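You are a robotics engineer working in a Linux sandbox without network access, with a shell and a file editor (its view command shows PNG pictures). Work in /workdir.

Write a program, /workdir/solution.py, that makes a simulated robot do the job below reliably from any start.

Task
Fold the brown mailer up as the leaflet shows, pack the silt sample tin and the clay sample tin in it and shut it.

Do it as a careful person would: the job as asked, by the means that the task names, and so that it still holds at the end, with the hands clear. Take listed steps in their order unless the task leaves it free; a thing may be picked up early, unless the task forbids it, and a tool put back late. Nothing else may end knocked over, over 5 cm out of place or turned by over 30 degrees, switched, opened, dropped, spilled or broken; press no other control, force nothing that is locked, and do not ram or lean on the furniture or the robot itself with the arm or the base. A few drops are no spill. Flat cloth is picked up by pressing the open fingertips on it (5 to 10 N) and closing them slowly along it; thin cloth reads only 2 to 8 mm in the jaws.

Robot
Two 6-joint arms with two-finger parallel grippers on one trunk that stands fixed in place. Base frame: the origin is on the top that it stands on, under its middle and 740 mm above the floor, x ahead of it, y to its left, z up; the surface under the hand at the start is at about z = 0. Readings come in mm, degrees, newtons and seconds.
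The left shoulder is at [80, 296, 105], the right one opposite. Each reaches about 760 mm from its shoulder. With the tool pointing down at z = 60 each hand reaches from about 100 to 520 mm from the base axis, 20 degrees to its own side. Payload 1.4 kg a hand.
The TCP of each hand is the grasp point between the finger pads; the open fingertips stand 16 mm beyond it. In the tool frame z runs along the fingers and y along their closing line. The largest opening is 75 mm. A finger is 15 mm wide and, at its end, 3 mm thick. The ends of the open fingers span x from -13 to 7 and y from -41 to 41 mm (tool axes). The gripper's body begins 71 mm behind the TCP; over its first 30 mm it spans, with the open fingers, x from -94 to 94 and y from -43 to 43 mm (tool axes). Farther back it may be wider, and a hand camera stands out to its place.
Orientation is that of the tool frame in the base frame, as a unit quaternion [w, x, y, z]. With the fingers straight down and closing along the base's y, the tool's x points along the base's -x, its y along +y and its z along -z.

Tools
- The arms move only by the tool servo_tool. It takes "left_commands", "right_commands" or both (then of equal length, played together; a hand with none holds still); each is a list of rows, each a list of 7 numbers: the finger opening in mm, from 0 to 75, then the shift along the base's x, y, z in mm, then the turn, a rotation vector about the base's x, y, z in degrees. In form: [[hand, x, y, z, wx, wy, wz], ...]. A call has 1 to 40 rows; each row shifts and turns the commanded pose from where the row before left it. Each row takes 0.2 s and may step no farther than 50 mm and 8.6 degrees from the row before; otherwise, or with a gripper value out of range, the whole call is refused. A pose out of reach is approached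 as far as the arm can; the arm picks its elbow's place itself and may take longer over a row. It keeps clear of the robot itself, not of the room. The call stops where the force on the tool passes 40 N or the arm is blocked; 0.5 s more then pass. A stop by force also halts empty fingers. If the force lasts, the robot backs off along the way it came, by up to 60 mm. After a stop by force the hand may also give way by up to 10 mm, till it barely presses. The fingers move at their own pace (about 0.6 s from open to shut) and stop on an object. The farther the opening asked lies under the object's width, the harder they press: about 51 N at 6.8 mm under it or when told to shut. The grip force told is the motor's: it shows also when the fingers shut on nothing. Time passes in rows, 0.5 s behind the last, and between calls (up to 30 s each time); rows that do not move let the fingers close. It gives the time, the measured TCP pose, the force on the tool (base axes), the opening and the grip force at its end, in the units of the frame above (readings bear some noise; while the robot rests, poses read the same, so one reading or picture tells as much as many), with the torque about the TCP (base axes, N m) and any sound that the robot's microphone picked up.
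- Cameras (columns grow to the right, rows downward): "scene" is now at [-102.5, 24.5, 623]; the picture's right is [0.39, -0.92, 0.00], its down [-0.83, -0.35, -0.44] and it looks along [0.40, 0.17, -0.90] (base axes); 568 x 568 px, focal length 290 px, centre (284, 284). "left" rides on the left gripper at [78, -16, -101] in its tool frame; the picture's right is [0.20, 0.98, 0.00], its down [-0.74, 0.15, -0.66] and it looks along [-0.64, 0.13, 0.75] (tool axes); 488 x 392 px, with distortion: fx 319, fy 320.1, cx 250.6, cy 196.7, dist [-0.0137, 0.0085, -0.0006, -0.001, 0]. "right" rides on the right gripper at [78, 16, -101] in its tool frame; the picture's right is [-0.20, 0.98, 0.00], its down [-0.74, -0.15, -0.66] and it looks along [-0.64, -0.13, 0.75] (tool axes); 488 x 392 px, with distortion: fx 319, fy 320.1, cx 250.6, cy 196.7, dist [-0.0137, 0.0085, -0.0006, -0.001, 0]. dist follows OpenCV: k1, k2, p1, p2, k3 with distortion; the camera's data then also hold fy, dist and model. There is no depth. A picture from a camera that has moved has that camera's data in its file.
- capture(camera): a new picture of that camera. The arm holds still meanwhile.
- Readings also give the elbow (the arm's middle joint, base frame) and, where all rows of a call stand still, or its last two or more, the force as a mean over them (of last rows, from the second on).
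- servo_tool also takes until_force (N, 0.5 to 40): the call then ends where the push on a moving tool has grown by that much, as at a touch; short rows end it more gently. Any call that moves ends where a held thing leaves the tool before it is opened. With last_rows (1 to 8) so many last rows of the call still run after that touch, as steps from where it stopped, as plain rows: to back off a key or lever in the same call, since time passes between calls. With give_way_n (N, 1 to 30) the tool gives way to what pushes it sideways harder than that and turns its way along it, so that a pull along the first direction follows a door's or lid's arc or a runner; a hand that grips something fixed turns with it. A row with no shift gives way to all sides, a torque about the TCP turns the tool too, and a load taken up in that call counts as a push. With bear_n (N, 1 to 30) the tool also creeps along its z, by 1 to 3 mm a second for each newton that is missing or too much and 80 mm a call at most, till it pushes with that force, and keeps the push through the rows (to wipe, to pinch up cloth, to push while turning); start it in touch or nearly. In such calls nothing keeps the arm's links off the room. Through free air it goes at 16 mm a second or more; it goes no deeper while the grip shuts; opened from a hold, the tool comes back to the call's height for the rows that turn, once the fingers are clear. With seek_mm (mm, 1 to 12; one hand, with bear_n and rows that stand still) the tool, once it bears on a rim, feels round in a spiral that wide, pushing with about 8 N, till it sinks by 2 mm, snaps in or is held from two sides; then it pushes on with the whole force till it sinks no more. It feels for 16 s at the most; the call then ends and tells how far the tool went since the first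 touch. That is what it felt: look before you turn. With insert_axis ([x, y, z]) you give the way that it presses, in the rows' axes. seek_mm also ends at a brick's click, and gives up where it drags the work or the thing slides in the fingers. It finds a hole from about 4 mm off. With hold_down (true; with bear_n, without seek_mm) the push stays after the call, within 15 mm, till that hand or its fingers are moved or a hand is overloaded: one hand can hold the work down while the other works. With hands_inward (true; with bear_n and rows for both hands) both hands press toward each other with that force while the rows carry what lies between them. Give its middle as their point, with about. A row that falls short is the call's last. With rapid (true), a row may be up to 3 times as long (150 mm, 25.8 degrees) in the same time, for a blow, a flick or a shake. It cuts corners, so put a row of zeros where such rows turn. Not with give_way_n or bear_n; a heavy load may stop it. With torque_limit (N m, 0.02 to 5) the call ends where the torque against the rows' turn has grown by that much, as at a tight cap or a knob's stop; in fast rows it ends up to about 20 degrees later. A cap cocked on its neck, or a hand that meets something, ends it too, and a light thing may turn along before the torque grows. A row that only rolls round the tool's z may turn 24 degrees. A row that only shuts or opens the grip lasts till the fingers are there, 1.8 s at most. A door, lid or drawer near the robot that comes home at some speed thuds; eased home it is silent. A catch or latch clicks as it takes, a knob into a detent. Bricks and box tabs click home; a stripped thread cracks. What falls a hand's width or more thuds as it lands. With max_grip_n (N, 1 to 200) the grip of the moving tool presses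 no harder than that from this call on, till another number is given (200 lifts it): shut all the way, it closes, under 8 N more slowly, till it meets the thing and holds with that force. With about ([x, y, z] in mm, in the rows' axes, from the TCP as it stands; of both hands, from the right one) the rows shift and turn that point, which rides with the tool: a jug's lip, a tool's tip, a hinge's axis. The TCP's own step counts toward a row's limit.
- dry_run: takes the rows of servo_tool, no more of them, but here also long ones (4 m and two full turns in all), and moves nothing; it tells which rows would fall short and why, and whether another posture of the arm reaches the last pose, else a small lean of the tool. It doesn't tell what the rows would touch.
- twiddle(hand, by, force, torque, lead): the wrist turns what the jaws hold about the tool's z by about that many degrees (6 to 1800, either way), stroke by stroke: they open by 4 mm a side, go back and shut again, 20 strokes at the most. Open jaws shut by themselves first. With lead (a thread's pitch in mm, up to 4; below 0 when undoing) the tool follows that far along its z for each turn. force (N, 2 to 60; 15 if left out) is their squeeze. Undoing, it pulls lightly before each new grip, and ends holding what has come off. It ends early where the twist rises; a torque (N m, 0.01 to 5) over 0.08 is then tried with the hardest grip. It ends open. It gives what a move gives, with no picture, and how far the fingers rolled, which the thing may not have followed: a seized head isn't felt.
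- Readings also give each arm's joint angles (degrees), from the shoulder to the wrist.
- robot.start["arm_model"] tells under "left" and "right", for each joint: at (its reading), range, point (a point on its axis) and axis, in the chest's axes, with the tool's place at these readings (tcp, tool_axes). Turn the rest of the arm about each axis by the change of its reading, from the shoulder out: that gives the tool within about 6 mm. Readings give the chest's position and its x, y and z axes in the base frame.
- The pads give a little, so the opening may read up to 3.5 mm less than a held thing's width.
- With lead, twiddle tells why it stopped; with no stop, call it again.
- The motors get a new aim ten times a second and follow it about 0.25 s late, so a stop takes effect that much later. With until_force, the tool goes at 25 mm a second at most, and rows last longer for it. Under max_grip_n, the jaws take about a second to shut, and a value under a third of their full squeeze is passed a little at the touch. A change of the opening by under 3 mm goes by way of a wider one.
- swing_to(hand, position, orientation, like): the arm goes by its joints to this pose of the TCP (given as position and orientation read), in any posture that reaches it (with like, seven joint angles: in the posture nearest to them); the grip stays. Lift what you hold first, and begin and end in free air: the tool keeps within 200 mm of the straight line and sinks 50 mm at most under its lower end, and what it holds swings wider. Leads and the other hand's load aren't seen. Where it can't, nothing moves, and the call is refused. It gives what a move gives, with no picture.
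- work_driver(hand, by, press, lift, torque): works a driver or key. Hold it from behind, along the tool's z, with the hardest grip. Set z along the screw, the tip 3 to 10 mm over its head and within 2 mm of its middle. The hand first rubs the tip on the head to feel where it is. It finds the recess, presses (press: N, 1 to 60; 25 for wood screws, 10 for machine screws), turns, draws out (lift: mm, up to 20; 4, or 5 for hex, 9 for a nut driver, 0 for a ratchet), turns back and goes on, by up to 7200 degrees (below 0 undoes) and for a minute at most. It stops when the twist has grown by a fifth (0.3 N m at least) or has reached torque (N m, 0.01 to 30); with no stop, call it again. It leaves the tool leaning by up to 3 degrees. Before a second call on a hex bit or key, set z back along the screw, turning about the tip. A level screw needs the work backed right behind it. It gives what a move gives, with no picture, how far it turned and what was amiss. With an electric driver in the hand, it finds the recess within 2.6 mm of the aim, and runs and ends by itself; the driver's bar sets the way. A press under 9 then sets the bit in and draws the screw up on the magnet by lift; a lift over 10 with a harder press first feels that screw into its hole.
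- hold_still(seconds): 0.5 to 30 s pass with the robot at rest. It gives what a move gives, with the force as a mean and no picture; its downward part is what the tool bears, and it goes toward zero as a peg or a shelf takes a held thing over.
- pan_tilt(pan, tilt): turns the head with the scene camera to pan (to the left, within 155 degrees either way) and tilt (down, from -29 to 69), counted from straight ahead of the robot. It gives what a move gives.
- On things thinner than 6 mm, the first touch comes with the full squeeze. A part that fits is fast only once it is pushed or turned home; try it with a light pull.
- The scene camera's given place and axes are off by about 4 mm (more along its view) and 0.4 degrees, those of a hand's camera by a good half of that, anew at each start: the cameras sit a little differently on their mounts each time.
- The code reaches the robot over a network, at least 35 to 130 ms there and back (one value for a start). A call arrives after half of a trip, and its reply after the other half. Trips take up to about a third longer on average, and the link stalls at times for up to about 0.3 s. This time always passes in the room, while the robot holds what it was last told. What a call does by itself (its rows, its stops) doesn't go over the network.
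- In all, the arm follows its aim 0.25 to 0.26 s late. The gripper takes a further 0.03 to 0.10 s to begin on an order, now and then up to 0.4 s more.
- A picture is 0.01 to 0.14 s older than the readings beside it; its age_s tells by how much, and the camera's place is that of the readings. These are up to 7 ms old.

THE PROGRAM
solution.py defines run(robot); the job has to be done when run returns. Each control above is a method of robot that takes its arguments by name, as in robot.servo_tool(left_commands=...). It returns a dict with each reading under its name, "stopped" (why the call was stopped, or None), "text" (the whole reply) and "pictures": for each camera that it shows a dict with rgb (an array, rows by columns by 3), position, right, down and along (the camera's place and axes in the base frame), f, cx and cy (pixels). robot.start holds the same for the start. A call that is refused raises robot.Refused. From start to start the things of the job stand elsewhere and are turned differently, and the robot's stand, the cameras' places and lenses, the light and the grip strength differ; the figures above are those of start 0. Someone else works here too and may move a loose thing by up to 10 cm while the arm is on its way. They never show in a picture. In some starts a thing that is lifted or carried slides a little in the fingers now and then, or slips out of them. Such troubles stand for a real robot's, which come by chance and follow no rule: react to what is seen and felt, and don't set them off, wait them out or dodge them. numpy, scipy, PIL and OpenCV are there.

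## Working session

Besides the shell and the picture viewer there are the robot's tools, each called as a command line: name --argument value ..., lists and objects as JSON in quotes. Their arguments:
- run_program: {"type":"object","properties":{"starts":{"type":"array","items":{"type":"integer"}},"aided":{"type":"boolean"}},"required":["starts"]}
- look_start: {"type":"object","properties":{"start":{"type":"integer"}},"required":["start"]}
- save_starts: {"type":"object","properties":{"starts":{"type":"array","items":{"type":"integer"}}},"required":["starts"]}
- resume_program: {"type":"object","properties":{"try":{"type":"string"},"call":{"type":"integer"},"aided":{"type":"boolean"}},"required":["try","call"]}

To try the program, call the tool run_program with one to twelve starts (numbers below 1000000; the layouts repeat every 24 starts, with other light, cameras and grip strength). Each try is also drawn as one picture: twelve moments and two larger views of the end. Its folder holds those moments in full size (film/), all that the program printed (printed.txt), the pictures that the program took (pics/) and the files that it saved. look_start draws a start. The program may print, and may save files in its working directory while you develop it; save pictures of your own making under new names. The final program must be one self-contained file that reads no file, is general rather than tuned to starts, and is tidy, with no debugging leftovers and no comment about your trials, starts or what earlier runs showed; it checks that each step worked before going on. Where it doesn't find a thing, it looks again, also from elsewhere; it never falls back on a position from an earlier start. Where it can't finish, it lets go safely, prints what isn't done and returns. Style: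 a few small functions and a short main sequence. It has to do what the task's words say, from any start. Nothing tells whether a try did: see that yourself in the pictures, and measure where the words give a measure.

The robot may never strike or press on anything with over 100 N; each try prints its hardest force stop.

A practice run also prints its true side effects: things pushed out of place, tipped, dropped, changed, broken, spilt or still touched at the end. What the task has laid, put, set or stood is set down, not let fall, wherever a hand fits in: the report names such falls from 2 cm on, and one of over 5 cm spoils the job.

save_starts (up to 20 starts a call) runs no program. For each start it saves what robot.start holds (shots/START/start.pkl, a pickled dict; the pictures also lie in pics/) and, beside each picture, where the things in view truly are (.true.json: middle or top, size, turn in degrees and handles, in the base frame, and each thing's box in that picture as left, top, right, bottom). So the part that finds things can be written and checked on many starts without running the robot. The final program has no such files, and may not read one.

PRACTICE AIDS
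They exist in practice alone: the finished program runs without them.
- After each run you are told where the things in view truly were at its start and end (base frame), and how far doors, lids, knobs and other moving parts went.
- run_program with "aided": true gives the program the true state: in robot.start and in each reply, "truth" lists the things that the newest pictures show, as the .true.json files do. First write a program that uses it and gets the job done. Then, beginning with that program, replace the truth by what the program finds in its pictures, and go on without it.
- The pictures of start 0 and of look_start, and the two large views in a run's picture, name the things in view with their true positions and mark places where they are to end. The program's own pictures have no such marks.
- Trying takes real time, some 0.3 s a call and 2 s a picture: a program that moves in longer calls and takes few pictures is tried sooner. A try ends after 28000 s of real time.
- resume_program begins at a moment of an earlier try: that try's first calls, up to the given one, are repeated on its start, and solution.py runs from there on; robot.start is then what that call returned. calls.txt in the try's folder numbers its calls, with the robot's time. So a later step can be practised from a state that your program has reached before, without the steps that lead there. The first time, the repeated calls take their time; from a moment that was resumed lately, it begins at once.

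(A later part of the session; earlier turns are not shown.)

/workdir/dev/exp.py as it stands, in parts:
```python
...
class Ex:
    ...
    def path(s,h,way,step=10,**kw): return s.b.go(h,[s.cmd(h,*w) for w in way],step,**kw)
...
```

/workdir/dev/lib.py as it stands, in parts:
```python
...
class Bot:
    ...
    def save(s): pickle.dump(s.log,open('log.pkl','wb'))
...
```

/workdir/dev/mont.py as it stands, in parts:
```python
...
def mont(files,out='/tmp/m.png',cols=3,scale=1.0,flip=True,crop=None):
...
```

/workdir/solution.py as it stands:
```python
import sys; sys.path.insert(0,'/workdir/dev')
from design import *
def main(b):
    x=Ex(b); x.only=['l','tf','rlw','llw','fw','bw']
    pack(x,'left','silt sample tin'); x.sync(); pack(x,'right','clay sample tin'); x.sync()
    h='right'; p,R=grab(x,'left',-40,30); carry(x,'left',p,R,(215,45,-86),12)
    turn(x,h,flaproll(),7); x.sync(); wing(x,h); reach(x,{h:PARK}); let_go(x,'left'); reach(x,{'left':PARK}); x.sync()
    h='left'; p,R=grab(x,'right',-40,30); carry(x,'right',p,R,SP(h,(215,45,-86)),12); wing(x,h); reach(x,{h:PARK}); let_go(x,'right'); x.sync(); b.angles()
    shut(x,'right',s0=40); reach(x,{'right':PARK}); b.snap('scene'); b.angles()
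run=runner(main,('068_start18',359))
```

resume_program --try "068_start18" --call 359 --aided true

```text
start 18: the program ran to its end; ended at 984 s after 58 calls; force stops 0; side effects: none; picture: runs/073_start18/film.png
truly, at the start (base frame, mm): brown mailer middle [149.0, 2.0, 2.0], turned -61.0 degrees; silt sample tin middle [273.0, 283.0, 12.0], turned -64.0 degrees; brown mailer inside top [152.0, 4.0, 3.0], turned -61.0 degrees; clay sample tin middle [274.0, -199.0, 12.0], turned -17.0 degrees; brown mailer tuck flap middle [357.0, 117.0, 2.0], turned to -0.0 degrees (shut 90.0, open 0.0); brown mailer left lid wing middle [244.0, 165.0, 2.0], turned to 0.0 degrees (shut 90.0, open 0.0); brown mailer right inner wall middle [234.0, -153.0, 2.0], turned to 0.0 degrees (shut 90.0, open 0.0); brown mailer lid middle [290.0, 80.0, 2.0], turned to -0.0 degrees (shut 90.0, open 0.0); brown mailer right wall top middle [220.0, -126.0, 2.0], turned to 0.0 degrees (shut 90.0, open 0.0); mailer leaflet middle [522.0, 22.0, 133.0], turned -93.0 degrees; brown mailer right back ear middle [271.0, -54.0, 2.0], turned to 0.0 degrees (shut 90.0, open 0.0); brown mailer right outer wall middle [205.0, -99.0, 2.0], turned to -0.0 degrees (shut 90.0, open 0.0); brown mailer left back ear middle [167.0, 136.0, 2.0], turned to 0.0 degrees (shut 90.0, open 0.0); brown mailer right lid wing middle [338.0, -5.0, 2.0], turned to 0.0 degrees (shut 90.0, open 0.0); brown mailer back wall middle [220.0, 42.0, 2.0], turned to -0.0 degrees (shut 90.0, open 0.0); brown mailer right front ear middle [131.0, -131.0, 2.0], turned to -0.0 degrees (shut 90.0, open 0.0)
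truly, at the end (base frame, mm): brown mailer right wall top middle [206.0, -130.0, 57.0], turned to 81.1 degrees (shut 90.0, open 0.0); mailer leaflet middle [522.0, 22.0, 133.0], turned -93.0 degrees; brown mailer right inner wall middle [206.0, -127.0, 31.0], turned to 98.1 degrees (shut 90.0, open 0.0); brown mailer left wall top middle [218.0, 40.0, 57.0], turned to 80.5 degrees (shut 90.0, open 0.0); brown mailer lid middle [212.0, -45.0, 55.0], turned to 90.8 degrees (shut 90.0, open 0.0); brown mailer left inner wall middle [218.0, 36.0, 31.0], turned to 98.6 degrees (shut 90.0, open 0.0); brown mailer front wall middle [158.0, -42.0, 29.0], turned to 89.0 degrees (shut 90.0, open 0.0)
truly, parts that move: brown mailer tuck flap turns from 90 (shut) to 0 (open) degrees: -0 at the start, -0 to 135.6 on the way, 88.8 at the end; brown mailer left lid wing turns from 90 (shut) to 0 (open) degrees: 0 at the start, -3.2 to 163 on the way, 96.4 at the end; brown mailer right inner wall turns from 90 (shut) to 0 (open) degrees: 0 at the start, 0 to 98.2 on the way, 98.1 at the end; brown mailer lid turns from 90 (shut) to 0 (open) degrees: -0 at the start, -2.6 to 91.1 on the way, 90.8 at the end; brown mailer right wall top turns from 90 (shut) to 0 (open) degrees: 0 at the start, 0 to 81.1 on the way, 81.1 at the end; brown mailer right back ear turns from 90 (shut) to 0 (open) degrees: 0 at the start, 0 to 0 on the way, 0 at the end; brown mailer right outer wall turns from 90 (shut) to 0 (open) degrees: -0 at the start, -0 to 89.6 on the way, 89.5 at the end; brown mailer left back ear turns from 90 (shut) to 0 (open) degrees: 0 at the start, 0 to 0 on the way, 0 at the end
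[-40.7 -56.7  28.2] F [-0.   0.2 -1.4]  bw=88 fw=91 llw=-3 l=0 rlw=-6 tf=14 @213,9,2 -115 t0
378  l [-41.7 -51.9  26.6] F [-0.2  0.2 -9.3]  bw=88 fw=91 l=0 rlw=-6 tf=14 @211,46,2 -86 t0
380 gap 2.1 r [ 54.   53.9 186. ] F [ 0.2 -0.4  0.3]  bw=88 fw=91 l=2 rlw=-6 tf=0 @211,46,2 -86 t0
381  r [ 52.7  45.6 152.9] F [4.4 0.3 0.7]  bw=88 fw=91 l=-3 rlw=-6 tf=112 @213,47,2 -85 t0
382  r [ 52.8  45.6 152.9] F [3.9 0.4 0.7]  bw=88 fw=91 l=-2 rlw=-6 tf=112 @213,47,2 -85 t0
383  r [ 53.9  39.8 171.5] F [-4.2  2.4 -0.6]  bw=88 fw=91 l=1 rlw=-6 tf=66 @213,46,2 -85 t0
384  r [114.2  44.  171.5] F [-21.1   5.4  -5.2]  bw=88 fw=91 l=1 rlw=-6 tf=66 @213,46,2 -85 t0
386  r [ 89.3  43.2 106.2] F [-4.  -0.7 -0. ]  bw=91 fw=91 l=5 rlw=71 tf=66 @212,46,2 -86 t1
387  r [ 51.8  41.5 106. ] F [-2.8  1.1  0.3]  bw=91 fw=91 l=-2 rlw=141 tf=66 @213,46,2 -85 t0
389  r [ 50.3  48.3 105.8] F [-3.1  0.6  0.1]  bw=91 fw=91 l=-2 rlw=163 tf=65 @213,46,2 -85 t0
390  r [124.9  34.9 120.5] F [-4.6 -0.6 -2.6]  bw=91 fw=91 l=-1 rlw=96 tf=65 @213,46,2 -85 t0
395 gap 2.3 r [ 41.4 -57.   28.5] F [-1.5 -0.1 -3.6]  bw=91 fw=91 l=-1 rlw=96 tf=65 @209,46,2 -85 t0
398  r [ 42.8 -52.5  27.4] F [ -0.8   0.3 -13. ]  bw=91 fw=91 llw=-3 l=-1 tf=65 @212,-44,2 -94 t0
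400  l [-89.2  43.1 105.1] F [ 0.3 -0.4  2.5]  bw=91 fw=91 llw=69 l=5 tf=65 @212,-44,2 -94 t0
401  l [-50.7  41.6 105.8] F [0.5 1.6 1.4]  bw=91 fw=91 llw=142 l=-2 tf=65 @212,-44,2 -94 t0
403  l [-48.8  48.7 106.2] F [0.1 0.9 1.4]  bw=91 fw=91 llw=163 l=-2 tf=65 @212,-44,2 -94 t0
404  l [-125.    34.   119.4] F [ 4.1 -0.7 -2.2]  bw=91 fw=91 llw=97 l=-1 tf=65 @212,-44,2 -94 t0
  bw=91 fw=91 liw=99 llw=97 lwt=80 l=-1 tf=65 @212,-44,2 -94 t0
408  r [  0.5  12.8 133. ] F [-1.3  0.5 -5.7]  bw=91 fw=91 llw=96 l=19 tf=134 @212,-43,2 -94 t0
409  r [ -2.4 -27.1  71.5] F [ 1.3  0.7 -3.3]  bw=91 fw=91 llw=96 l=72 tf=136 @212,-44,2 -94 t0
410  r [  1.6 -47.4  63.5] F [ 0.1 -3.2 -0.9]  bw=91 fw=91 llw=96 l=74 tf=102 @212,-45,2 -94 t0
411  r [  2.4 -55.5  48.6] F [-0.2 -1.2 -5.1]  bw=91 fw=89 llw=96 l=91 tf=88 @212,-45,2 -94 t0
412  r [  2.4 -55.8  48.2] F [-0.3 -1.3 -4.4]  bw=91 fw=89 llw=96 l=91 tf=88 @212,-45,2 -94 t0
413 l:90 tf:90 r [  1.4 -55.9  56.9] F [-0.2 -0.8  2. ]  bw=91 fw=89 llw=96 l=91 tf=89 @212,-45,2 -94 t0
414 l:90 tf:90 r [  1.1 -55.2 118.6] F [ 0.1 -1.6  3.8]  bw=91 fw=89 llw=96 l=91 tf=89 @212,-45,2 -94 t0
415  r [  0.8 -55.2 119. ] F [ 0.2 -1.4  2.7]  bw=91 fw=89 llw=96 l=91 tf=89 @212,-45,2 -94 t0
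  fw=89 liw=99 lwt=80 l=91 riw=98 rwt=81
```

```bash
cd /workdir; ls runs/073_start18/pics runs/073_start18/film; python3 -c "
from PIL import Image
import glob
a=Image.open(sorted(glob.glob('runs/073_start18/pics/*scene.png'))[-1]).crop((200,200,400,340)).resize((800,560),Image.LANCZOS); a.save('/tmp/m.png')"; sed -n 1,60p dev/flat.py; cat dev/cam.py; cat dev/topmap.py
```

```text
runs/073_start18/film:
00_797s.png
01_797s.png
02_797s.png
03_841s.png
04_850s.png
05_896s.png
06_896s.png
07_916s.png
08_969s.png
09_984s.png
10_984s.png
11_984s.png

runs/073_start18/pics:
419_scene.json
419_scene.png
439_scene.json
439_scene.png
460_scene.json
460_scene.png
480_scene.json
480_scene.png
from cam import *
from scipy.optimize import least_squares
from scipy.ndimage import map_coordinates
HALF=[(0,-97.5),(7,-101),(10.5,-108.5),(85,-108.5),(85,-106.5),(109,-105),(133,-90),(133,-60),(130,-56),(85,-56),(85,-54.3),(143,-54.3),(143,-50.5),(202,-48),(202,48),(143,50.5),(143,54.3),(85,54.3),(85,56),(130,56),(133,60),(133,90),(109,105),(85,106.5),(77,109.5),(85,112),(95,119),(108,134),(120,152),(120,186),(77,205),(77,212),(72,213),(72,236),(69,250),(62,258),(52,262),(0,262)]
def outline(half): return np.array(half+[(-u,v) for u,v in half[-2:0:-1]],float)
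def samples(poly,step=4):
    P=[];N=[]
    for a,b in zip(poly,np.roll(poly,-1,0)):
        L=np.linalg.norm(b-a); n=int(round(L/step))
        for k in range(n): P.append(a+(b-a)*(k+.5)/n); N.append(np.array([b[1]-a[1],a[0]-b[0]])/L)
    return np.array(P),np.array(N)
def allsamples(poly):
    P,N=samples(poly,3)
    for a in (1,-1):
        for b in (1,-1):
            q=np.array([(78,17),(78,38.5),(82.5,38.5),(82.5,17)])*[a,b]
            p,n=samples(q if a*b>0 else q[::-1],3); P=np.r_[P,p]; N=np.r_[N,n]
    return P,N
def chroma(rgb):
    f=rgb.astype(np.float32); return f[...,0]-f[...,2]
def moved(c,x):
    R=Rv(x[3:]); d=dict(c); d['position']=np.array(c['position'])+x[:3]
    for k in('right','down','along'): d[k]=R@c[k]
    return d
def fitcam(c,o,Rm,poly,mask):
    ch=cv2.GaussianBlur(chroma(c['rgb']),(0,0),.8); lvl=np.percentile(ch[mask>0],90)
    br=np.clip((ch/lvl-.45)*5,-1,1)*mask
    best=None; k=.5
    T=np.zeros((int(480*k),int(500*k)),np.float32); cv2.fillPoly(T,[np.round((poly+[250,160])*k).astype(np.int32)],1)
    T=T-.7*(cv2.dilate(T,np.ones((25,25)))-T)
    for a in range(-8,9,2):
        R=rot(Z,a)@Rm; w=warp({**c,'rgb':br.astype(np.float32)},o+3*Z,R[:,0],R[:,1],(-290,290),(-200,360),k)
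        m=cv2.matchTemplate(w,T,cv2.TM_CCORR); _,v,_,l=cv2.minMaxLoc(m)
        if best is None or v>best[0]: best=(v,a,R@np.array([l[0]/k-40,l[1]/k-40,0]))
    _,a,t=best; R=rot(Z,-a); x=np.r_[o+R@(np.array(c['position'])-o-t)-c['position'],0,0,-a]
    P,N=allsamples(poly); W=o+np.c_[P,np.full(len(P),3.)]@Rm.T; NW=np.c_[N,np.zeros(len(P))]@Rm.T; TW=np.cross(Z,NW)
    for w in (20,14,10,6,4,3):
        d=moved(c,x); uv=proj(d,W); t=proj(d,W+TW)-uv; n=np.c_[t[:,1],-t[:,0]]; n/=np.linalg.norm(n,axis=1)[:,None]
        n*=np.sign(((proj(d,W+NW)-uv)*n).sum(1))[:,None]
        s=np.arange(-w-2,w+2.01,.5); G=uv[:,None]+n[:,None]*s[None,:,None]
        v=map_coordinates(ch,[G[...,1],G[...,0]],order=1); ok=map_coordinates(mask,[G[...,1],G[...,0]],order=0).min(1)>0
        g=(v[:,:-4]-v[:,4:]); j=g[:,1:-1].argmax(1)+1; I=np.arange(len(j)); g0,g1,g2=g[I,j-1],g[I,j],g[I,j+1]
        off=s[j+2]+.5*np.clip(.5*(g0-g2)/np.minimum(g0-2*g1+g2,-1e-6),-1,1); ok&=(g1>.25*lvl)&((W-d['position'])@d['along']>30)
        tgt=(uv+n*off[:,None])[ok]; n=n[ok]; Wk=W[ok]
        f=lambda x:np.r_[((proj(moved(c,x),Wk)-tgt)*n).sum(1),x*.02]
        r=least_squares(f,x,loss='cauchy',f_scale=max(.5,w/6)); x=r.x
    cov=np.linalg.inv(r.jac.T@r.jac)
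    global LAST; LAST=(np.nonzero(ok)[0],r.fun[:-6]/np.linalg.norm(proj(d,Wk+NW[ok])-proj(d,Wk),axis=1))
    return x,ok.sum(),np.median(np.abs(r.fun[:-6])),cov
def gripmask(C,h):
    m=np.median([chroma(e['c']['rgb']) for e in C if e['cam']==h],0); m=np.percentile([chroma(e['c']['rgb']) for e in C if e['cam']==h],90,axis=0)
    return cv2.erode((m>25).astype(np.uint8),np.ones((7,7)))
import cv2, json, pickle, glob
from lib import *
def proj(c,P):
    P=np.atleast_2d(P)-np.array(c['position']); x=P@c['right']; y=P@c['down']; z=P@c['along']; x=x/z;y=y/z
    if 'dist' in c:
        k1,k2,p1,p2,k3=c['dist']; r=x*x+y*y; d=1+k1*r+k2*r*r+k3*r**3
        x,y=x*d+2*p1*x*y+p2*(r+2*x*x),y*d+p1*(r+2*y*y)+2*p2*x*y
    return np.column_stack([c['f']*x+c['cx'],c.get('fy',c['f'])*y+c['cy']])
def loadrun(n,st="*"):
    d=glob.glob(f'/workdir/runs/{n:03d}_start{st}')[0]; L=pickle.load(open(d+'/log.pkl','rb'))
    fs=[f for f in sorted(glob.glob(d+'/pics/*.png'),key=lambda f:int(f.split('/')[-1].split('_')[0])) if '/000_' not in f]
    caps=[e for e in L if e['name']=='capture']
    for e,f in zip(caps,fs[-len(caps):]):
        e['cam']=list(e['cams'])[0]; e['c']=dict(e['cams'][e['cam']]); e['c']['rgb']=cv2.imread(f)[:,:,::-1].copy(); e['file']=f
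    return L,caps
def epose(e,h): return np.array(e['state'][h+'_position']),q2R(e['state'][h+'_orientation'])
def warp(c,o,a,b,ar,br,k=4):
    A,B=np.meshgrid(np.arange(ar[0],ar[1],1/k),np.arange(br[0],br[1],1/k))
    P=o+A[...,None]*a+B[...,None]*b; uv=proj(c,P.reshape(-1,3)).reshape(*A.shape,2).astype(np.float32)
    return cv2.remap(c['rgb'],uv[...,0],uv[...,1],cv2.INTER_CUBIC)
def grid(im,ar,br,k,step=10,col=(0,255,255)):
    o=im.copy()
    for a in range(int(np.ceil(ar[0]/step))*step,ar[1],step):
        x=int((a-ar[0])*k); cv2.line(o,(x,0),(x,o.shape[0]),col,1)
    for a in range(int(np.ceil(br[0]/step))*step,br[1],step):
        x=int((a-br[0])*k); cv2.line(o,(0,x),(o.shape[1],x),col,1)
    o=cv2.addWeighted(o,.25,im,.75,0)
    for a in range(int(np.ceil(ar[0]/step/2))*step*2,ar[1],step*2): cv2.putText(o,str(a),(int((a-ar[0])*k),12),0,.4,(255,0,0))
    for a in range(int(np.ceil(br[0]/step/2))*step*2,br[1],step*2): cv2.putText(o,str(a),(0,int((a-br[0])*k)),0,.4,(255,0,0))
    return o
def out(im,f='/tmp/m.png'): cv2.imwrite(f,im[:,:,::-1])
from flat import *
def top(st,k=.36):
    s=pickle.load(open(f'/workdir/shots/{st}/start.pkl','rb')); c=s['pictures']['scene']; T=json.load(open(f'/workdir/shots/{st}/pics/000_scene.true.json'))['things']
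    im=warp(c,np.zeros(3),-Y,-X,(-700,700),(-750,400),k); px=lambda p:(int((-p[1]+700)*k),int((-p[0]+750)*k))
    for t in T:
        if t['name']=='mailer leaflet':
            R=rot(Z,t['yaw']); P=[np.array(t['centre'])+R@[a*210,b*96.5,0] for a,b in((1,1),(1,-1),(-1,-1),(-1,1))]; cv2.polylines(im,[np.array([px(p) for p in P])],True,(255,0,255),1)
        if 'tin' in t['name']: cv2.circle(im,px(t['centre']),int(24*k),(255,0,0),1)
        if t['name']=='brown mailer':
            R=rot(Z,t['yaw']); cv2.polylines(im,[np.array([px(np.array(t['centre'])+R@[*p,0]) for p in outline(HALF)])],True,(0,255,0),1)
    for p in((0,0),(60,300),(60,-300)): cv2.circle(im,px(p),int(45*k),(0,255,255),1)
    for xx in range(0,700,100): cv2.circle(im,px((xx,0)),1,(255,255,0),-1)
    cv2.putText(im,str(st),(5,20),0,.7,(255,255,0),2); return im
if __name__=='__main__':
    L=[top(int(a)) for a in sys.argv[1:]]; L+=[L[0]*0]*(-len(L)%3); out(np.vstack([np.hstack(L[i:i+3]) for i in range(0,len(L),3)]))
```

View /tmp/m.png

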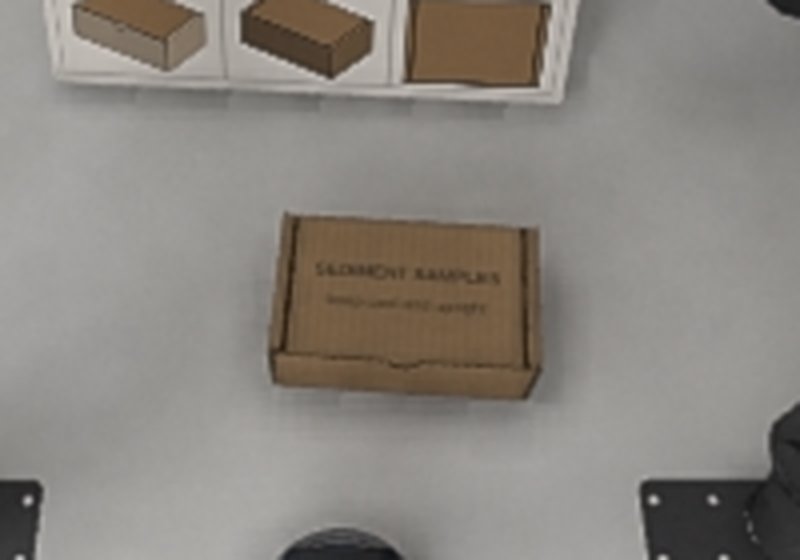

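```bash
cd /workdir; python3 dev/topmap.py 1 3 4 8 9 13 19 5 21 22 0 2; python3 -c "
import pickle,numpy as np; np.set_printoptions(precision=2,suppress=True,linewidth=200); print(pickle.load(open('dev/th18.pkl','rb')))"; ls runs | tr '\n' ' '
```

```text
{'left': array([ -0.35,  -1.17,   0.98,  -4.29,  -1.67,   0.68,  -2.32,  -0.92,  -0.26,  -0.17,  -0.21,   0.05, -11.33,  -1.47,  -0.79,   0.53,  -0.9 ,   0.1 ,   0.08,   0.45,   0.36]), 'right': array([-0.91, -0.36, -0.08, -0.39, -2.16,  1.4 , -2.9 ,  2.22,  1.41,  0.06, -0.04, -0.11, -2.19,  1.64, -3.42,  0.61, -1.14,  0.13,  0.03,  0.62,  1.41])}
003_start18 004_start18 005_start18 005_start42 006_start18 007_start18 008_start18 009_start18 010_start18 011_start1 012_start18 013_start18 014_start18 015_start18 016_start18 017_start18 018_start18 019_start18 020_start18 021_start18 022_start18 023_start18 024_start18 025_start18 026_start18 027_start18 028_start18 029_start18 030_start18 031_start18 032_start18 033_start18 034_start18 035_start18 036_start18 037_start18 038_start18 039_start18 040_start18 041_start18 042_start18 043_start18 044_start18 045_start18 046_start18 047_start18 048_start18 049_start18 050_start18 051_start18 052_start18 053_start18 054_start18 055_start18 056_start18 057_start18 058_start18 059_start18 060_start18 061_start18 062_start18 063_start18 064_start18 065_start18 066_start18 067_start18 068_start18 069_start18 070_start18 071_start18 072_start18 073_start18 
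```

View /tmp/m.png

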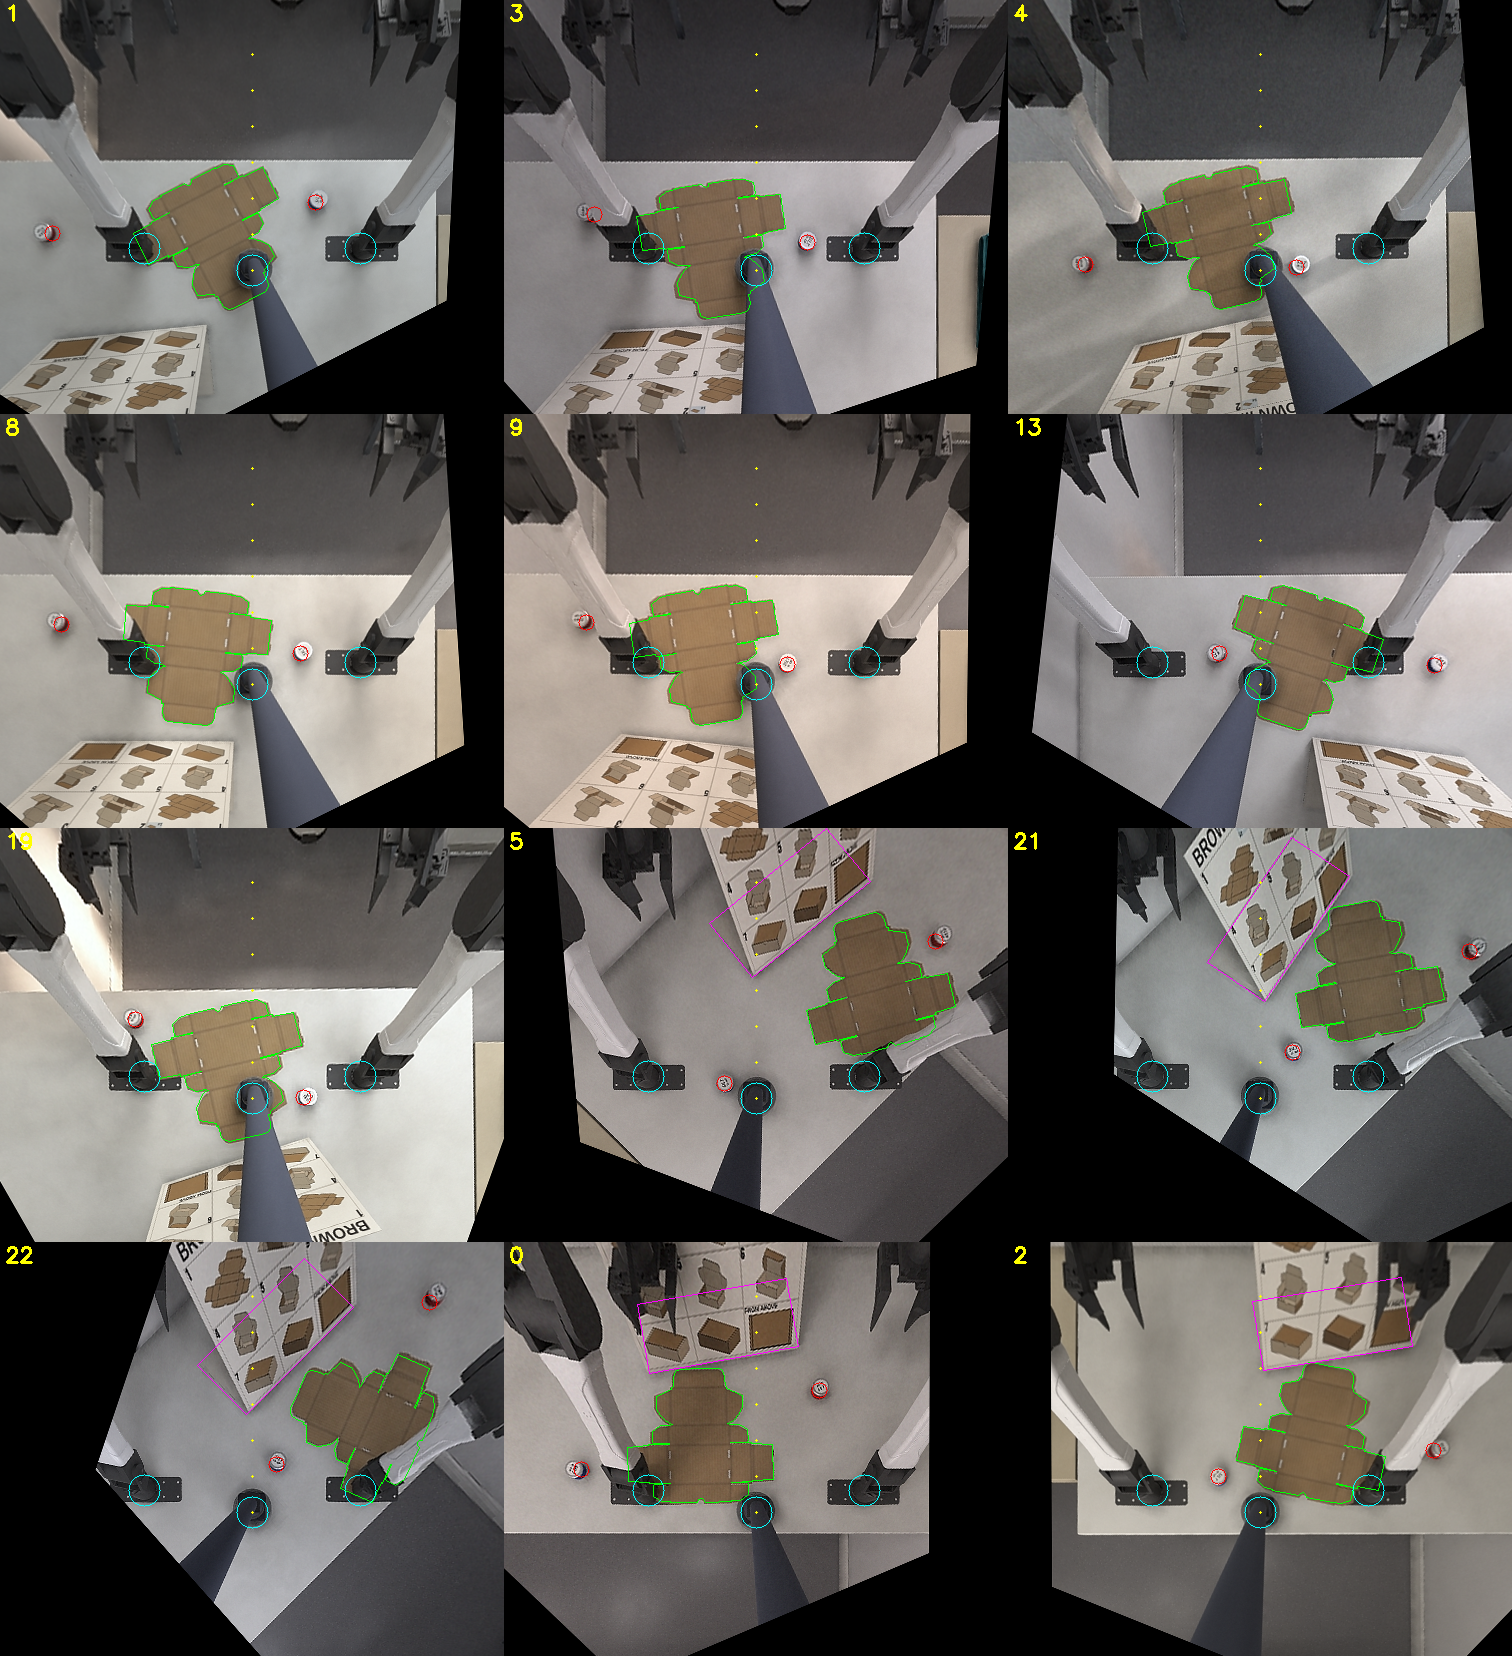

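```bash
cd /workdir; ls runs/055_start18/pics runs/057_start18/pics runs/06[1-8]_start18/pics | grep -v json | tr '\n' ' '; ls -la /tmp/D.pkl; python3 - <<'E'
import sys,glob; sys.path.insert(0,'dev')
from mont import mont
fs=sorted(glob.glob('runs/068_start18/pics/*scene.png'))[:9]+sorted(glob.glob('runs/055_start18/pics/*scene.png'))[-1:]+sorted(glob.glob('runs/057_start18/pics/*scene.png'))[-2:]
mont(fs,cols=4,scale=1.9,crop=(184,170,384,350))
E
```

```text
runs/057_start18/pics: 217_scene.png 224_right.png 232_scene.png 240_scene.png  runs/061_start18/pics: 242_scene.png 249_scene.png  runs/062_start18/pics: 218_scene.png 221_scene.png 226_scene.png 233_right.png 241_right.png 249_scene.png 256_scene.png 261_scene.png 265_scene.png 270_scene.png 274_scene.png  runs/063_start18/pics: 278_scene.png  runs/064_start18/pics: 262_right.png 266_scene.png 271_scene.png 275_scene.png 280_scene.png 284_scene.png 296_scene.png  runs/065_start18/pics: 300_scene.png 310_scene.png  runs/066_start18/pics: 312_scene.png 330_right.png  runs/067_start18/pics: 332_right.png 338_scene.png 343_scene.png 350_left.png 358_left.png 365_scene.png 375_scene.png 380_scene.png 384_scene.png 389_scene.png 393_scene.png 406_scene.png 410_scene.png  runs/068_start18/pics: 333_right.png 339_scene.png 344_scene.png 351_left.png 359_left.png 366_scene.png 376_scene.png 381_scene.png 385_scene.png 390_scene.png 394_scene.png 410_scene.png 414_scene.png -rw-r--r-- 1 agent agent 154417 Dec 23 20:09 /tmp/D.pklls: cannot access 'runs/055_start18/pics': No such file or directory
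```

View /tmp/m.png

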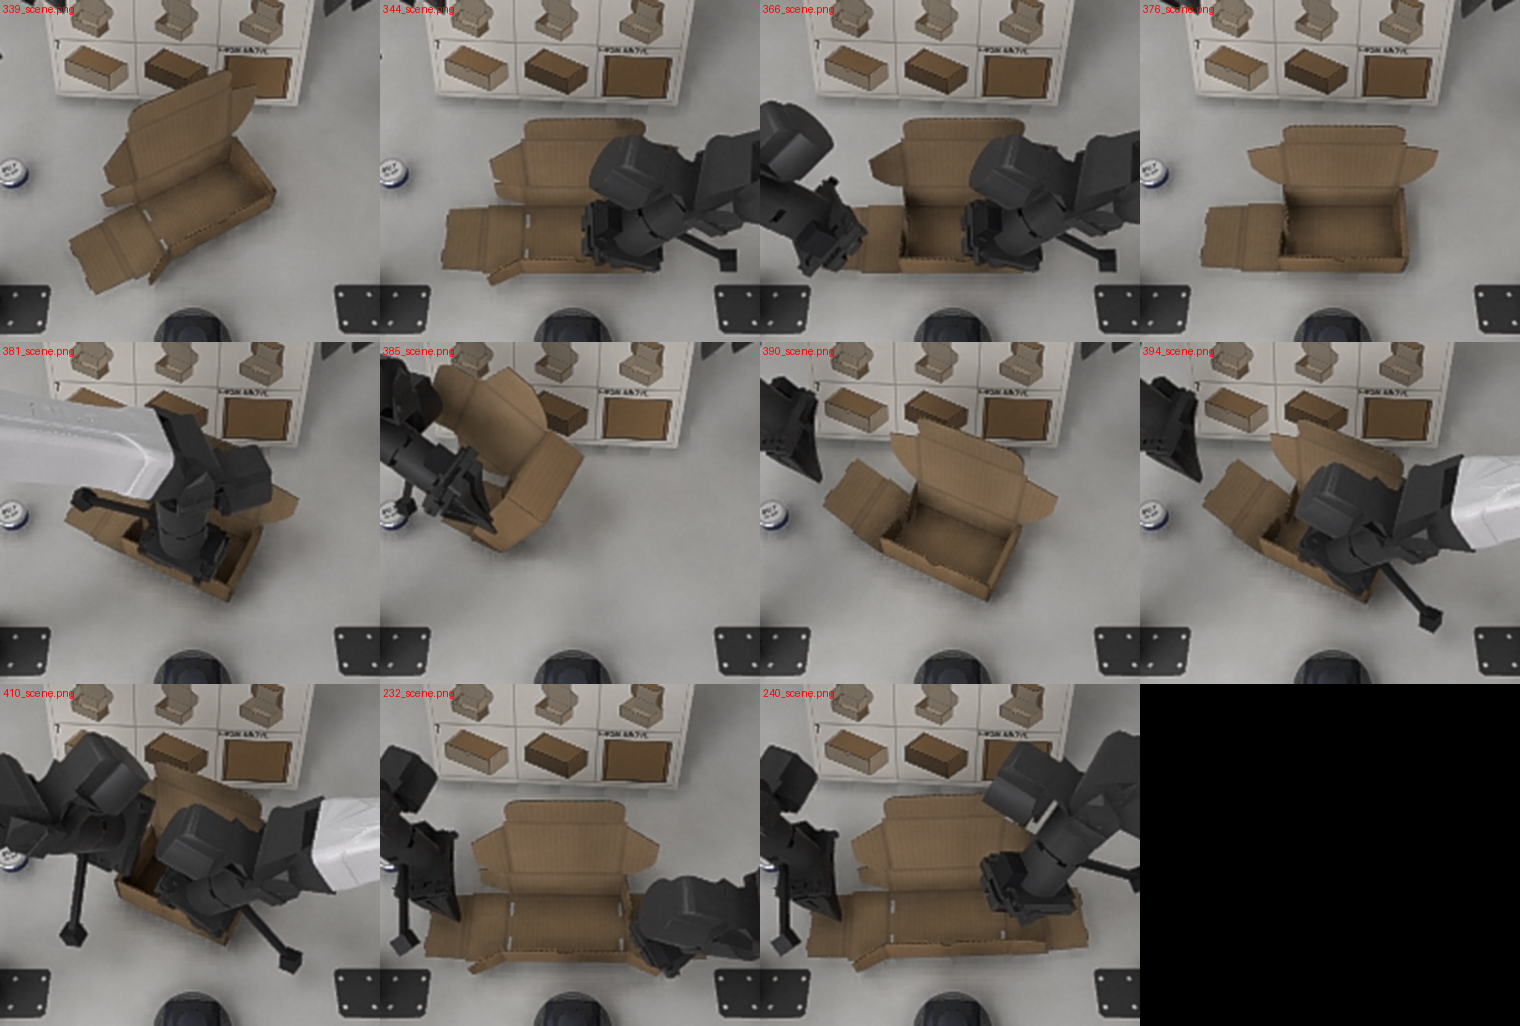

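```bash
cd /workdir; for r in 048 049 050 051 052 053 054 055 057; do echo "== $r"; sed -n '3,$p' runs/${r}_start18/solution.py | cut -c1-330; done; sed -n '120,121p;135,137p;188,190p' dev/design.py
```

```text
== 048
def main(b):
    x=Ex(b); x.only=['fw','bw','lfe','lbe']; h='left'
    lift(x,'left',60); pin=mir(W([-155,10,3],aim(180,20,90))); reach(x,{'right':hi(pin)}); do_pin(x,'right',pin,22); x.sync()
    k=dict(q=38,z=17)
    for ws in (ear('rfe',(0,35,70,100,120,135),(-45,10,-70),(20,15,-20),70,res=78,**k),ear('rbe',(0,45,90),(5,40,-110),(-10,40,-110),78,out=(15,0,30)),ear('rbe',(48,80,110,140),(-45,30,40),(-45,30,40),80,res=78,out=(30,-10,30),**k)):
        ws=mir(ws); reach(x,{h:ws[0]}); run_way(x,h,ws[1:-3]); b.call('hold_still',seconds=10); x.show(h); run_way(x,h,ws[-3:],0,False)
    b.snap('scene'); b.angles()
    R=O(0,35,-120); ws=mir([W(lidpt(130,45,70,20)+Z*10,R),W(lidpt(78,45,70,16),R,step=12),W(lidpt(78,45,93,4),R,0,lidn(90)*3),W(lidpt(78,45,70,14),R),W(lidpt(130,45,70,20)+Z*10,R,step=12)])
    reach(x,{h:ws[0]}); run_way(x,h,ws[1:]); lift(x,'right',70)
    grab(x,'left',(230,-10,-60)); x.only=['fw','bw','rfe','rbe','row','rwt','riw']; h='right'
    ws=prise('row',(88.3,0),0,113.7,-90,7,ts=(8,16,24,32,40,48),T=1.5); reach(x,{h:ws[0]})
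    z=land(x,{h:(ws[1].p[:2],ws[1].R)})[h]; run_way(x,h,ws[2:],z); x.path(h,[(ws[-1].p+[50,0,0],ws[-1].R)],8); x.show(h); b.snap('scene')
run=runner(main,('047_start18',206))
== 049
def main(b):
    x=Ex(b); x.only=['fw','bw','rfe','rbe']; h='right'
    R=O(0,35,-120); ws=[W(lidpt(140,45,70,22)+Z*10,R),W(lidpt(78,45,70,16),R,step=12),W(lidpt(78,45,93,4),R,0,lidn(90)*3),W(lidpt(78,45,70,14),R),W(lidpt(140,45,70,20)+Z*10,R,step=12)]
    reach(x,{h:ws[0]}); run_way(x,h,ws[1:]); lift(x,'left',70); reach(x,{h:W([230,0,70],O(0,10,-90))})
    grab(x,'left',(230,-10,-60),u=-40); x.only=['fw','bw','rfe','rbe','row','rwt','riw']; h='right'
    ws=prise('row',(88.3,0),0,113.7,-90,7,ts=(8,16,24,32,40,48),T=1.5); reach(x,{h:ws[0]})
    z=land(x,{h:(ws[1].p[:2],ws[1].R)})[h]; run_way(x,h,ws[2:],z); x.path(h,[(ws[-1].p+[25,0,-20],ws[-1].R),(ws[-1].p+[55,0,-40],ws[-1].R)],8); x.show(h); b.snap('scene')
run=runner(main,('047_start18',206))
== 050
def main(b):
    x=Ex(b); h='right'; b.snap('scene'); x.sync()
    T=lambda p:x.R.T@(np.array(p,float)-x.o); R=x.R.T@O(0,0,180); c=[324,-237]
    reach(x,{h:W(T([*c,60]),R,75)}); x.path(h,[(T([*c,8]),R,75)]+[(T([*c,8]),R,0)]*4+[(T([*c,30]),R,0),(T([330,-420,30]),R,0),(T([330,-420,8]),R,0)]+[(T([330,-420,8]),R,75)]*3+[(T([330,-420,70]),R,75)],15)
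    x.only=['fw','bw','rfe','rbe','row','rwt','riw']
    ws=prise('row',(88.3,0),0,113.7,-90,7,ts=(8,16,24,32,40,48),T=1.5); reach(x,{h:ws[0]})
    z=land(x,{h:(ws[1].p[:2],ws[1].R)})[h]; run_way(x,h,ws[2:],z); x.path(h,[(ws[-1].p+[25,0,-20],ws[-1].R),(ws[-1].p+[55,0,-40],ws[-1].R)],8); x.show(h); b.snap('scene')
run=runner(main,('049_start18',218))
== 051
def main(b):
    x=Ex(b); h='right'; x.only=['fw','bw','rfe','rbe','row','rwt','riw']
    ws=rollway(); reach(x,{h:ws[0]}); run_way(x,h,ws[1:2]); p=x.tip('left'); R=O(180,30,180)
    tilt(x,'left',p,R,30,8); x.show('left'); b.snap('scene'); run_way(x,h,ws[2:3]); tilt(x,'left',p,R,0,0,15); x.show('left'); x.sync()
    for w in ws[3:]: run_way(x,h,[w]); b.snap('scene')
    x.path(h,[ws[-1].t()]*4); x.show(h); print(b.r['right_finger_gap']); b.snap('right')
run=runner(main,('050_start18',233))
== 052
def main(b):
    x=Ex(b); h='right'; x.only=['fw','bw','rfe','rbe','row','rwt','riw']
    let_go(x,'left'); reach(x,{'left':[20,0,80,70,90,0]}); b.snap('scene'); x.sync()
    p,R=grab(x,h,-25,0); carry(x,h,p,R,(225,0,-62),5); tumble(x,h,p,R,62); let_go(x,h)
    ws=rollway(); reach(x,{h:ws[0]}); b.snap('scene'); x.sync(); p,R=grab(x,'left',-40,30); x.path('left',[(p,R,0,-Z*15)]); b.snap('scene'); b.angles()
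run=runner(main,('050_start18',233))
== 053
def main(b):
    x=Ex(b); h='right'; x.only=['fw','bw','rfe','rbe','row','rwt','riw']
    ws=rollway(); reach(x,{h:ws[0]}); run_way(x,h,ws[1:3])
    for w in ws[3:]: run_way(x,h,[w]); b.snap('scene')
    x.path(h,[ws[-1].t()]*4); x.show(h); print(b.r['right_finger_gap']); b.snap('right')
run=runner(main,('052_start18',254))
== 054
def main(b):
    x=Ex(b); h='right'; x.only=['bw','rfe','rbe','row','rwt','riw']
    ws=rollway(); reach(x,{h:ws[0]}); run_way(x,h,ws[1:7],0,False); run_way(x,h,ws[7:])
    w=ws[-1]; x.path(h,[w.t()]*3); x.show(h); print(b.r['right_finger_gap'],b.r['right_grip_force'])
    for k in range(3): x.path(h,[(w.p-Z*4*(k+1),w.R,7,[0,0,-3])],2); x.show(h)
    x.path(h,[(w.p,w.R,30)]*4); x.show(h)
run=runner(main,('052_start18',254))
== 055
def main(b):
    x=Ex(b); h='right'; x.only=['fw','rfe','lfe']
    R=aim(-90,15,90); c=np.array([-25,-54,1.5]); rad=lambda t:-Y*np.cos(np.radians(t))+Z*np.sin(np.radians(t)); at=lambda t,r=44:c+rad(t)*r+rad(t-90)*3.5
    x.path(h,[(at(115),R),(at(125),R)],4); x.show(h)
    for t,F in ((135,4),(140,8),(145,14),(150,20),(152,26)): x.path(h,[(at(t),R,0,rad(t+90)*F)],2); x.show(h)
    b.call('hold_still',seconds=15); x.show(h); x.path(h,[(at(t,48),R) for t in (140,120,100)]+[(at(90,75),R)],6); x.show(h)
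run=runner(main,('045_start18',145))
== 057
def main(b):
    x=Ex(b); h='right'; x.only=['fw','bw','l','rfe','rbe','row','rwt','riw']; x.A={'bw':139,'fw':91}
    ws=lidway(); w=ws[-7]; x.path(h,[(lidpt(56,46,148,4),w.R,0,lidn(148)*9)],2); x.show(h); b.call('hold_still',seconds=12); x.show(h); run_way(x,h,ws[-5:],0,False); b.snap('scene'); x.sync()
    stroke(x,h,ear('rbe',(-28,10,50,95),(15,40,-120),(-10,42,-120),out=(30,0,30)),1); b.snap('right'); b.angles()
    stroke(x,h,ear('rbe',(48,80,110,145),(-45,35,40),(-45,35,40),out=(30,-10,30))); b.snap('scene'); x.sync()
    stroke(x,h,ear('rfe',(-28,10,50,80,110,143),(-45,10,-60),(25,25,15),into=(20,0,40))); b.snap('scene'); b.angles()
run=runner(main,('056_start18',174))
def lidpt(u,r,t,off=4): return np.array([u,54,1.5])+(D(90)*np.cos(np.radians(t))+Z*np.sin(np.radians(t)))*r+(D(90)*np.sin(np.radians(t))-Z*np.cos(np.radians(t)))*off
def lidn(t): return -D(90)*np.sin(np.radians(t))+Z*np.cos(np.radians(t))
def padoff(R,d,g):
    """from the middle between the tips to the inner face of the finger on side d, negated"""
    y=R[:,1]; return -y*np.sign(y@d)*g/2
def earpt(name,t,wall,q=33,z=28,o=4.5):
    su=1 if name[0]=='r' else -1; sv=1 if name[1]=='b' else -1
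    R,p=card.panels({'bw' if sv>0 else 'fw':wall,name:t})[name]; return R@[su*(85+q),sv*(54+z),1.5-o]+p,R@Z
```

```bash
cd /workdir; cat runs/055_start18/printed.txt | cut -c1-140; cat runs/057_start18/printed.txt | cut -c1-140 | head -30; python3 -c "
import pickle,numpy as np
S,M=pickle.load(open('dev/coll.pkl','rb')); import sys; sys.path.insert(0,'dev'); import coll
print(np.c_[coll.LK,S].round().astype(int).tolist()); print(M.round().astype(int).tolist())"
```

```text
146  r [-24.9 -40.   37.2] F [-0.5  4.1  2.5]  fw=112 lfe=0 rfe=0 @193,30,2 -90 t0
147  r [-24.2 -30.2  31.8] F [-1.   4.8  2.5]  fw=129 lfe=0 rfe=0 @193,30,2 -90 t0
148  r [-24.  -26.7  29. ] F [-1.   6.6 -0.2]  fw=135 lfe=-1 rfe=-1 @193,30,2 -90 t0
149  r [-23.7 -24.2  26.1] F [-1.4  9.4 -5.5]  fw=140 lfe=-10 rfe=-10 @193,30,2 -90 t0
150  r [-23.7 -21.3  22.6] F [ -1.7  10.9 -11.1]  fw=146 lfe=-24 rfe=-24 @193,30,2 -90 t0
151  r [-23.5 -20.1  20.7] F [ -1.6  12.4 -15.8]  fw=148 lfe=-30 rfe=-30 @194,30,2 -90 t0
152  r [-23.4 -18.6  19.1] F [ -1.4  10.9 -12.1]  fw=152 lfe=-48 rfe=-48 @194,30,2 -90 t0
153  r [-25.9 -60.9  71. ] F [-1.2  0.3  9.4]  fw=91 lfe=-25 rfe=-25 @194,30,2 -90 t0
175  r [58.7  9.  33.5] F [ -3.7  -6.9 -23.7]  bw=148 fw=88 l=4 rbe=-22 rfe=-25 riw=0 row=0 rwt=-0 @159,10,2 -91 t0
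176  r [58.8  7.6 31.2] F [ -0.   -4.3 -16.2]  bw=151 fw=86 l=-1 rbe=-42 rfe=-25 riw=0 row=0 rwt=-0 @159,10,2 -91 t0
177  r [149.   85.5 130.6] F [-1.3 -1.6 -4.7]  bw=91 fw=86 l=1 rbe=-21 riw=0 row=0 rwt=-0 @159,10,2 -91 t0
180  r [123.6  48.1  22.9] F [-7.7 -4.8 -8.6]  rbe=19 rfe=-25 riw=0 row=0 rwt=-0 @159,10,2 -91 t0
181 rbe:50 r [113.5  27.2  25.6] F [-22.6  -5.7 -21.7]  rbe=50 rfe=-25 riw=0 row=0 rwt=-0 @159,10,2 -91 t0
182 rbe:95 r [86.5 18.6 29. ] F [-27.9  -1.8 -26.1]  bw=90 rbe=93 rfe=-25 riw=0 row=0 rwt=-0 @159,10,2 -91 t0
183  r [86.5 18.5 29. ] F [-29.2  -1.8 -27.3]  bw=90 rbe=93 rfe=-25 riw=0 row=0 rwt=-0 @159,10,2 -91 t0
184  r [149.1  32.5  52.3] F [-22.8  -0.8 -22.1]  rbe=49 rfe=-25 riw=0 row=0 rwt=-0 @159,10,2 -91 t0
  lbe=-21 lfe=-25 liw=1 llw=22 lwt=-1 rbe=49 rfe=-25 rlw=22 @159,10,2 -91 t0
187  r [95.4 17.9 25.1] F [-4.9  4.8 -3.9]  bw=92 rbe=90 rfe=-25 riw=0 row=0 rwt=-0 @159,9,2 -91 t0
188 rbe:110 r [79.5 18.5 24.2] F [-3.2  1.8  1.3]  bw=90 rbe=109 rfe=-25 riw=0 row=0 rwt=-0 @159,9,2 -91 t0
189 rbe:145 r [60.1 30.6 25.7] F [-5.6  7.6 -5.4]  bw=83 fw=86 rbe=137 rfe=-25 row=0 rwt=-0 @159,9,2 -91 t0
190  r [59.6 30.8 26.1] F [-5.5  7.4 -5.4]  bw=83 fw=86 rbe=138 rfe=-25 row=0 rwt=-0 @159,9,2 -91 t0
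191  r [133.   11.   51.5] F [ 3.6 -6.8 13.7]  rbe=82 rfe=-25 riw=0 row=0 rwt=-0 @159,9,2 -91 t0
194  r [107.4 -36.1  23.5] F [-3.2  7.2  0.3]  fw=119 rbe=82 rfe=11 riw=1 row=-5 rwt=3 @163,9,3 -90 t1
195 rfe:110 r [ 85.5 -34.8  24.3] F [-2.4  6.   0.6]  fw=120 rbe=82 rfe=3 riw=1 row=-1 rwt=1 @164,8,2 -89 t0
196 rfe:143 r [ 63.1 -39.7  25.1] F [-1.8  2.9  0.4]  bw=83 fw=117 rbe=82 rfe=2 riw=1 row=0 rwt=1 @164,8,2 -89 t0
197  r [ 60.9 -39.1  25.7] F [-1.5  2.8 -0. ]  bw=83 fw=117 rbe=82 rfe=2 row=0 rwt=1 @164,8,2 -89 t0
198  r [103.9 -26.2  73.6] F [1.  2.6 6.7]  fw=91 rbe=82 rfe=2 riw=1 row=-0 rwt=1 @167,7,2 -88 t0
  fw=91 lbe=-21 lfe=-25 liw=1 llw=22 lwt=-1 rbe=82 rfe=2 riw=1 rlw=22 rwt=1 @167,7,2 -88 t0
[[0, -5, 0, 21, 39], [0, -7, -65, 27, 51], [0, 8, 74, -15, 27], [0, 1, 1, 54, 42], [1, -8, 0, -6, 59], [2, -3, 3, 43, 49], [2, 1, -5, 97, 37], [2, 0, 0, 150, 36], [2, 0, 0, 200, 36], [2, 0, 0, 264, 50], [3, -50, 0, 10, 42], [3, -60, 0, 60, 33], [3, -60, 0, 110, 33], [3, -53, -2, 154, 35], [3, -60, 0, 205, 33], [4, 1, 1, 3, 50], [4, -21, 4, 38, 38], [4, -64, 4, 69, 40], [4, -40, 2, 71, 29], [5, -1, -1, -11, 31], [5, -5, -4, 18, 28], [6, -51, 2, -119, 10], [6, -99, 24, -68, 3], [6, -88, -26, -72, 12], [6, -15, 33, -77, 12], [6, -12, -37, -78, 6], [6, -49, 1, -42, -1], [6, -11, -21, -49, 9], [6, -6, 5, -10, 0], [6, 1, -1, 15, 6], [6, 84, -17, -108, 14], [6, 39, -9, -105, 4], [6, 19, -12, -120, 3]]
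[[-9, -3, 28, 56], [-14, 0, 70, 27], [-14, 2, 84, 41], [-25, 2, 137, 29], [-40, -4, 189, 28], [-53, -6, 226, 20], [-60, -5, 265, 21], [-69, 1, 307, 20], [-76, 1, 351, 21], [-82, 2, 390, 23], [-86, 0, 430, 27], [-94, 0, 470, 27], [-102, 0, 510, 27], [-110, 0, 550, 27], [-118, 0, 590, 27]]
```

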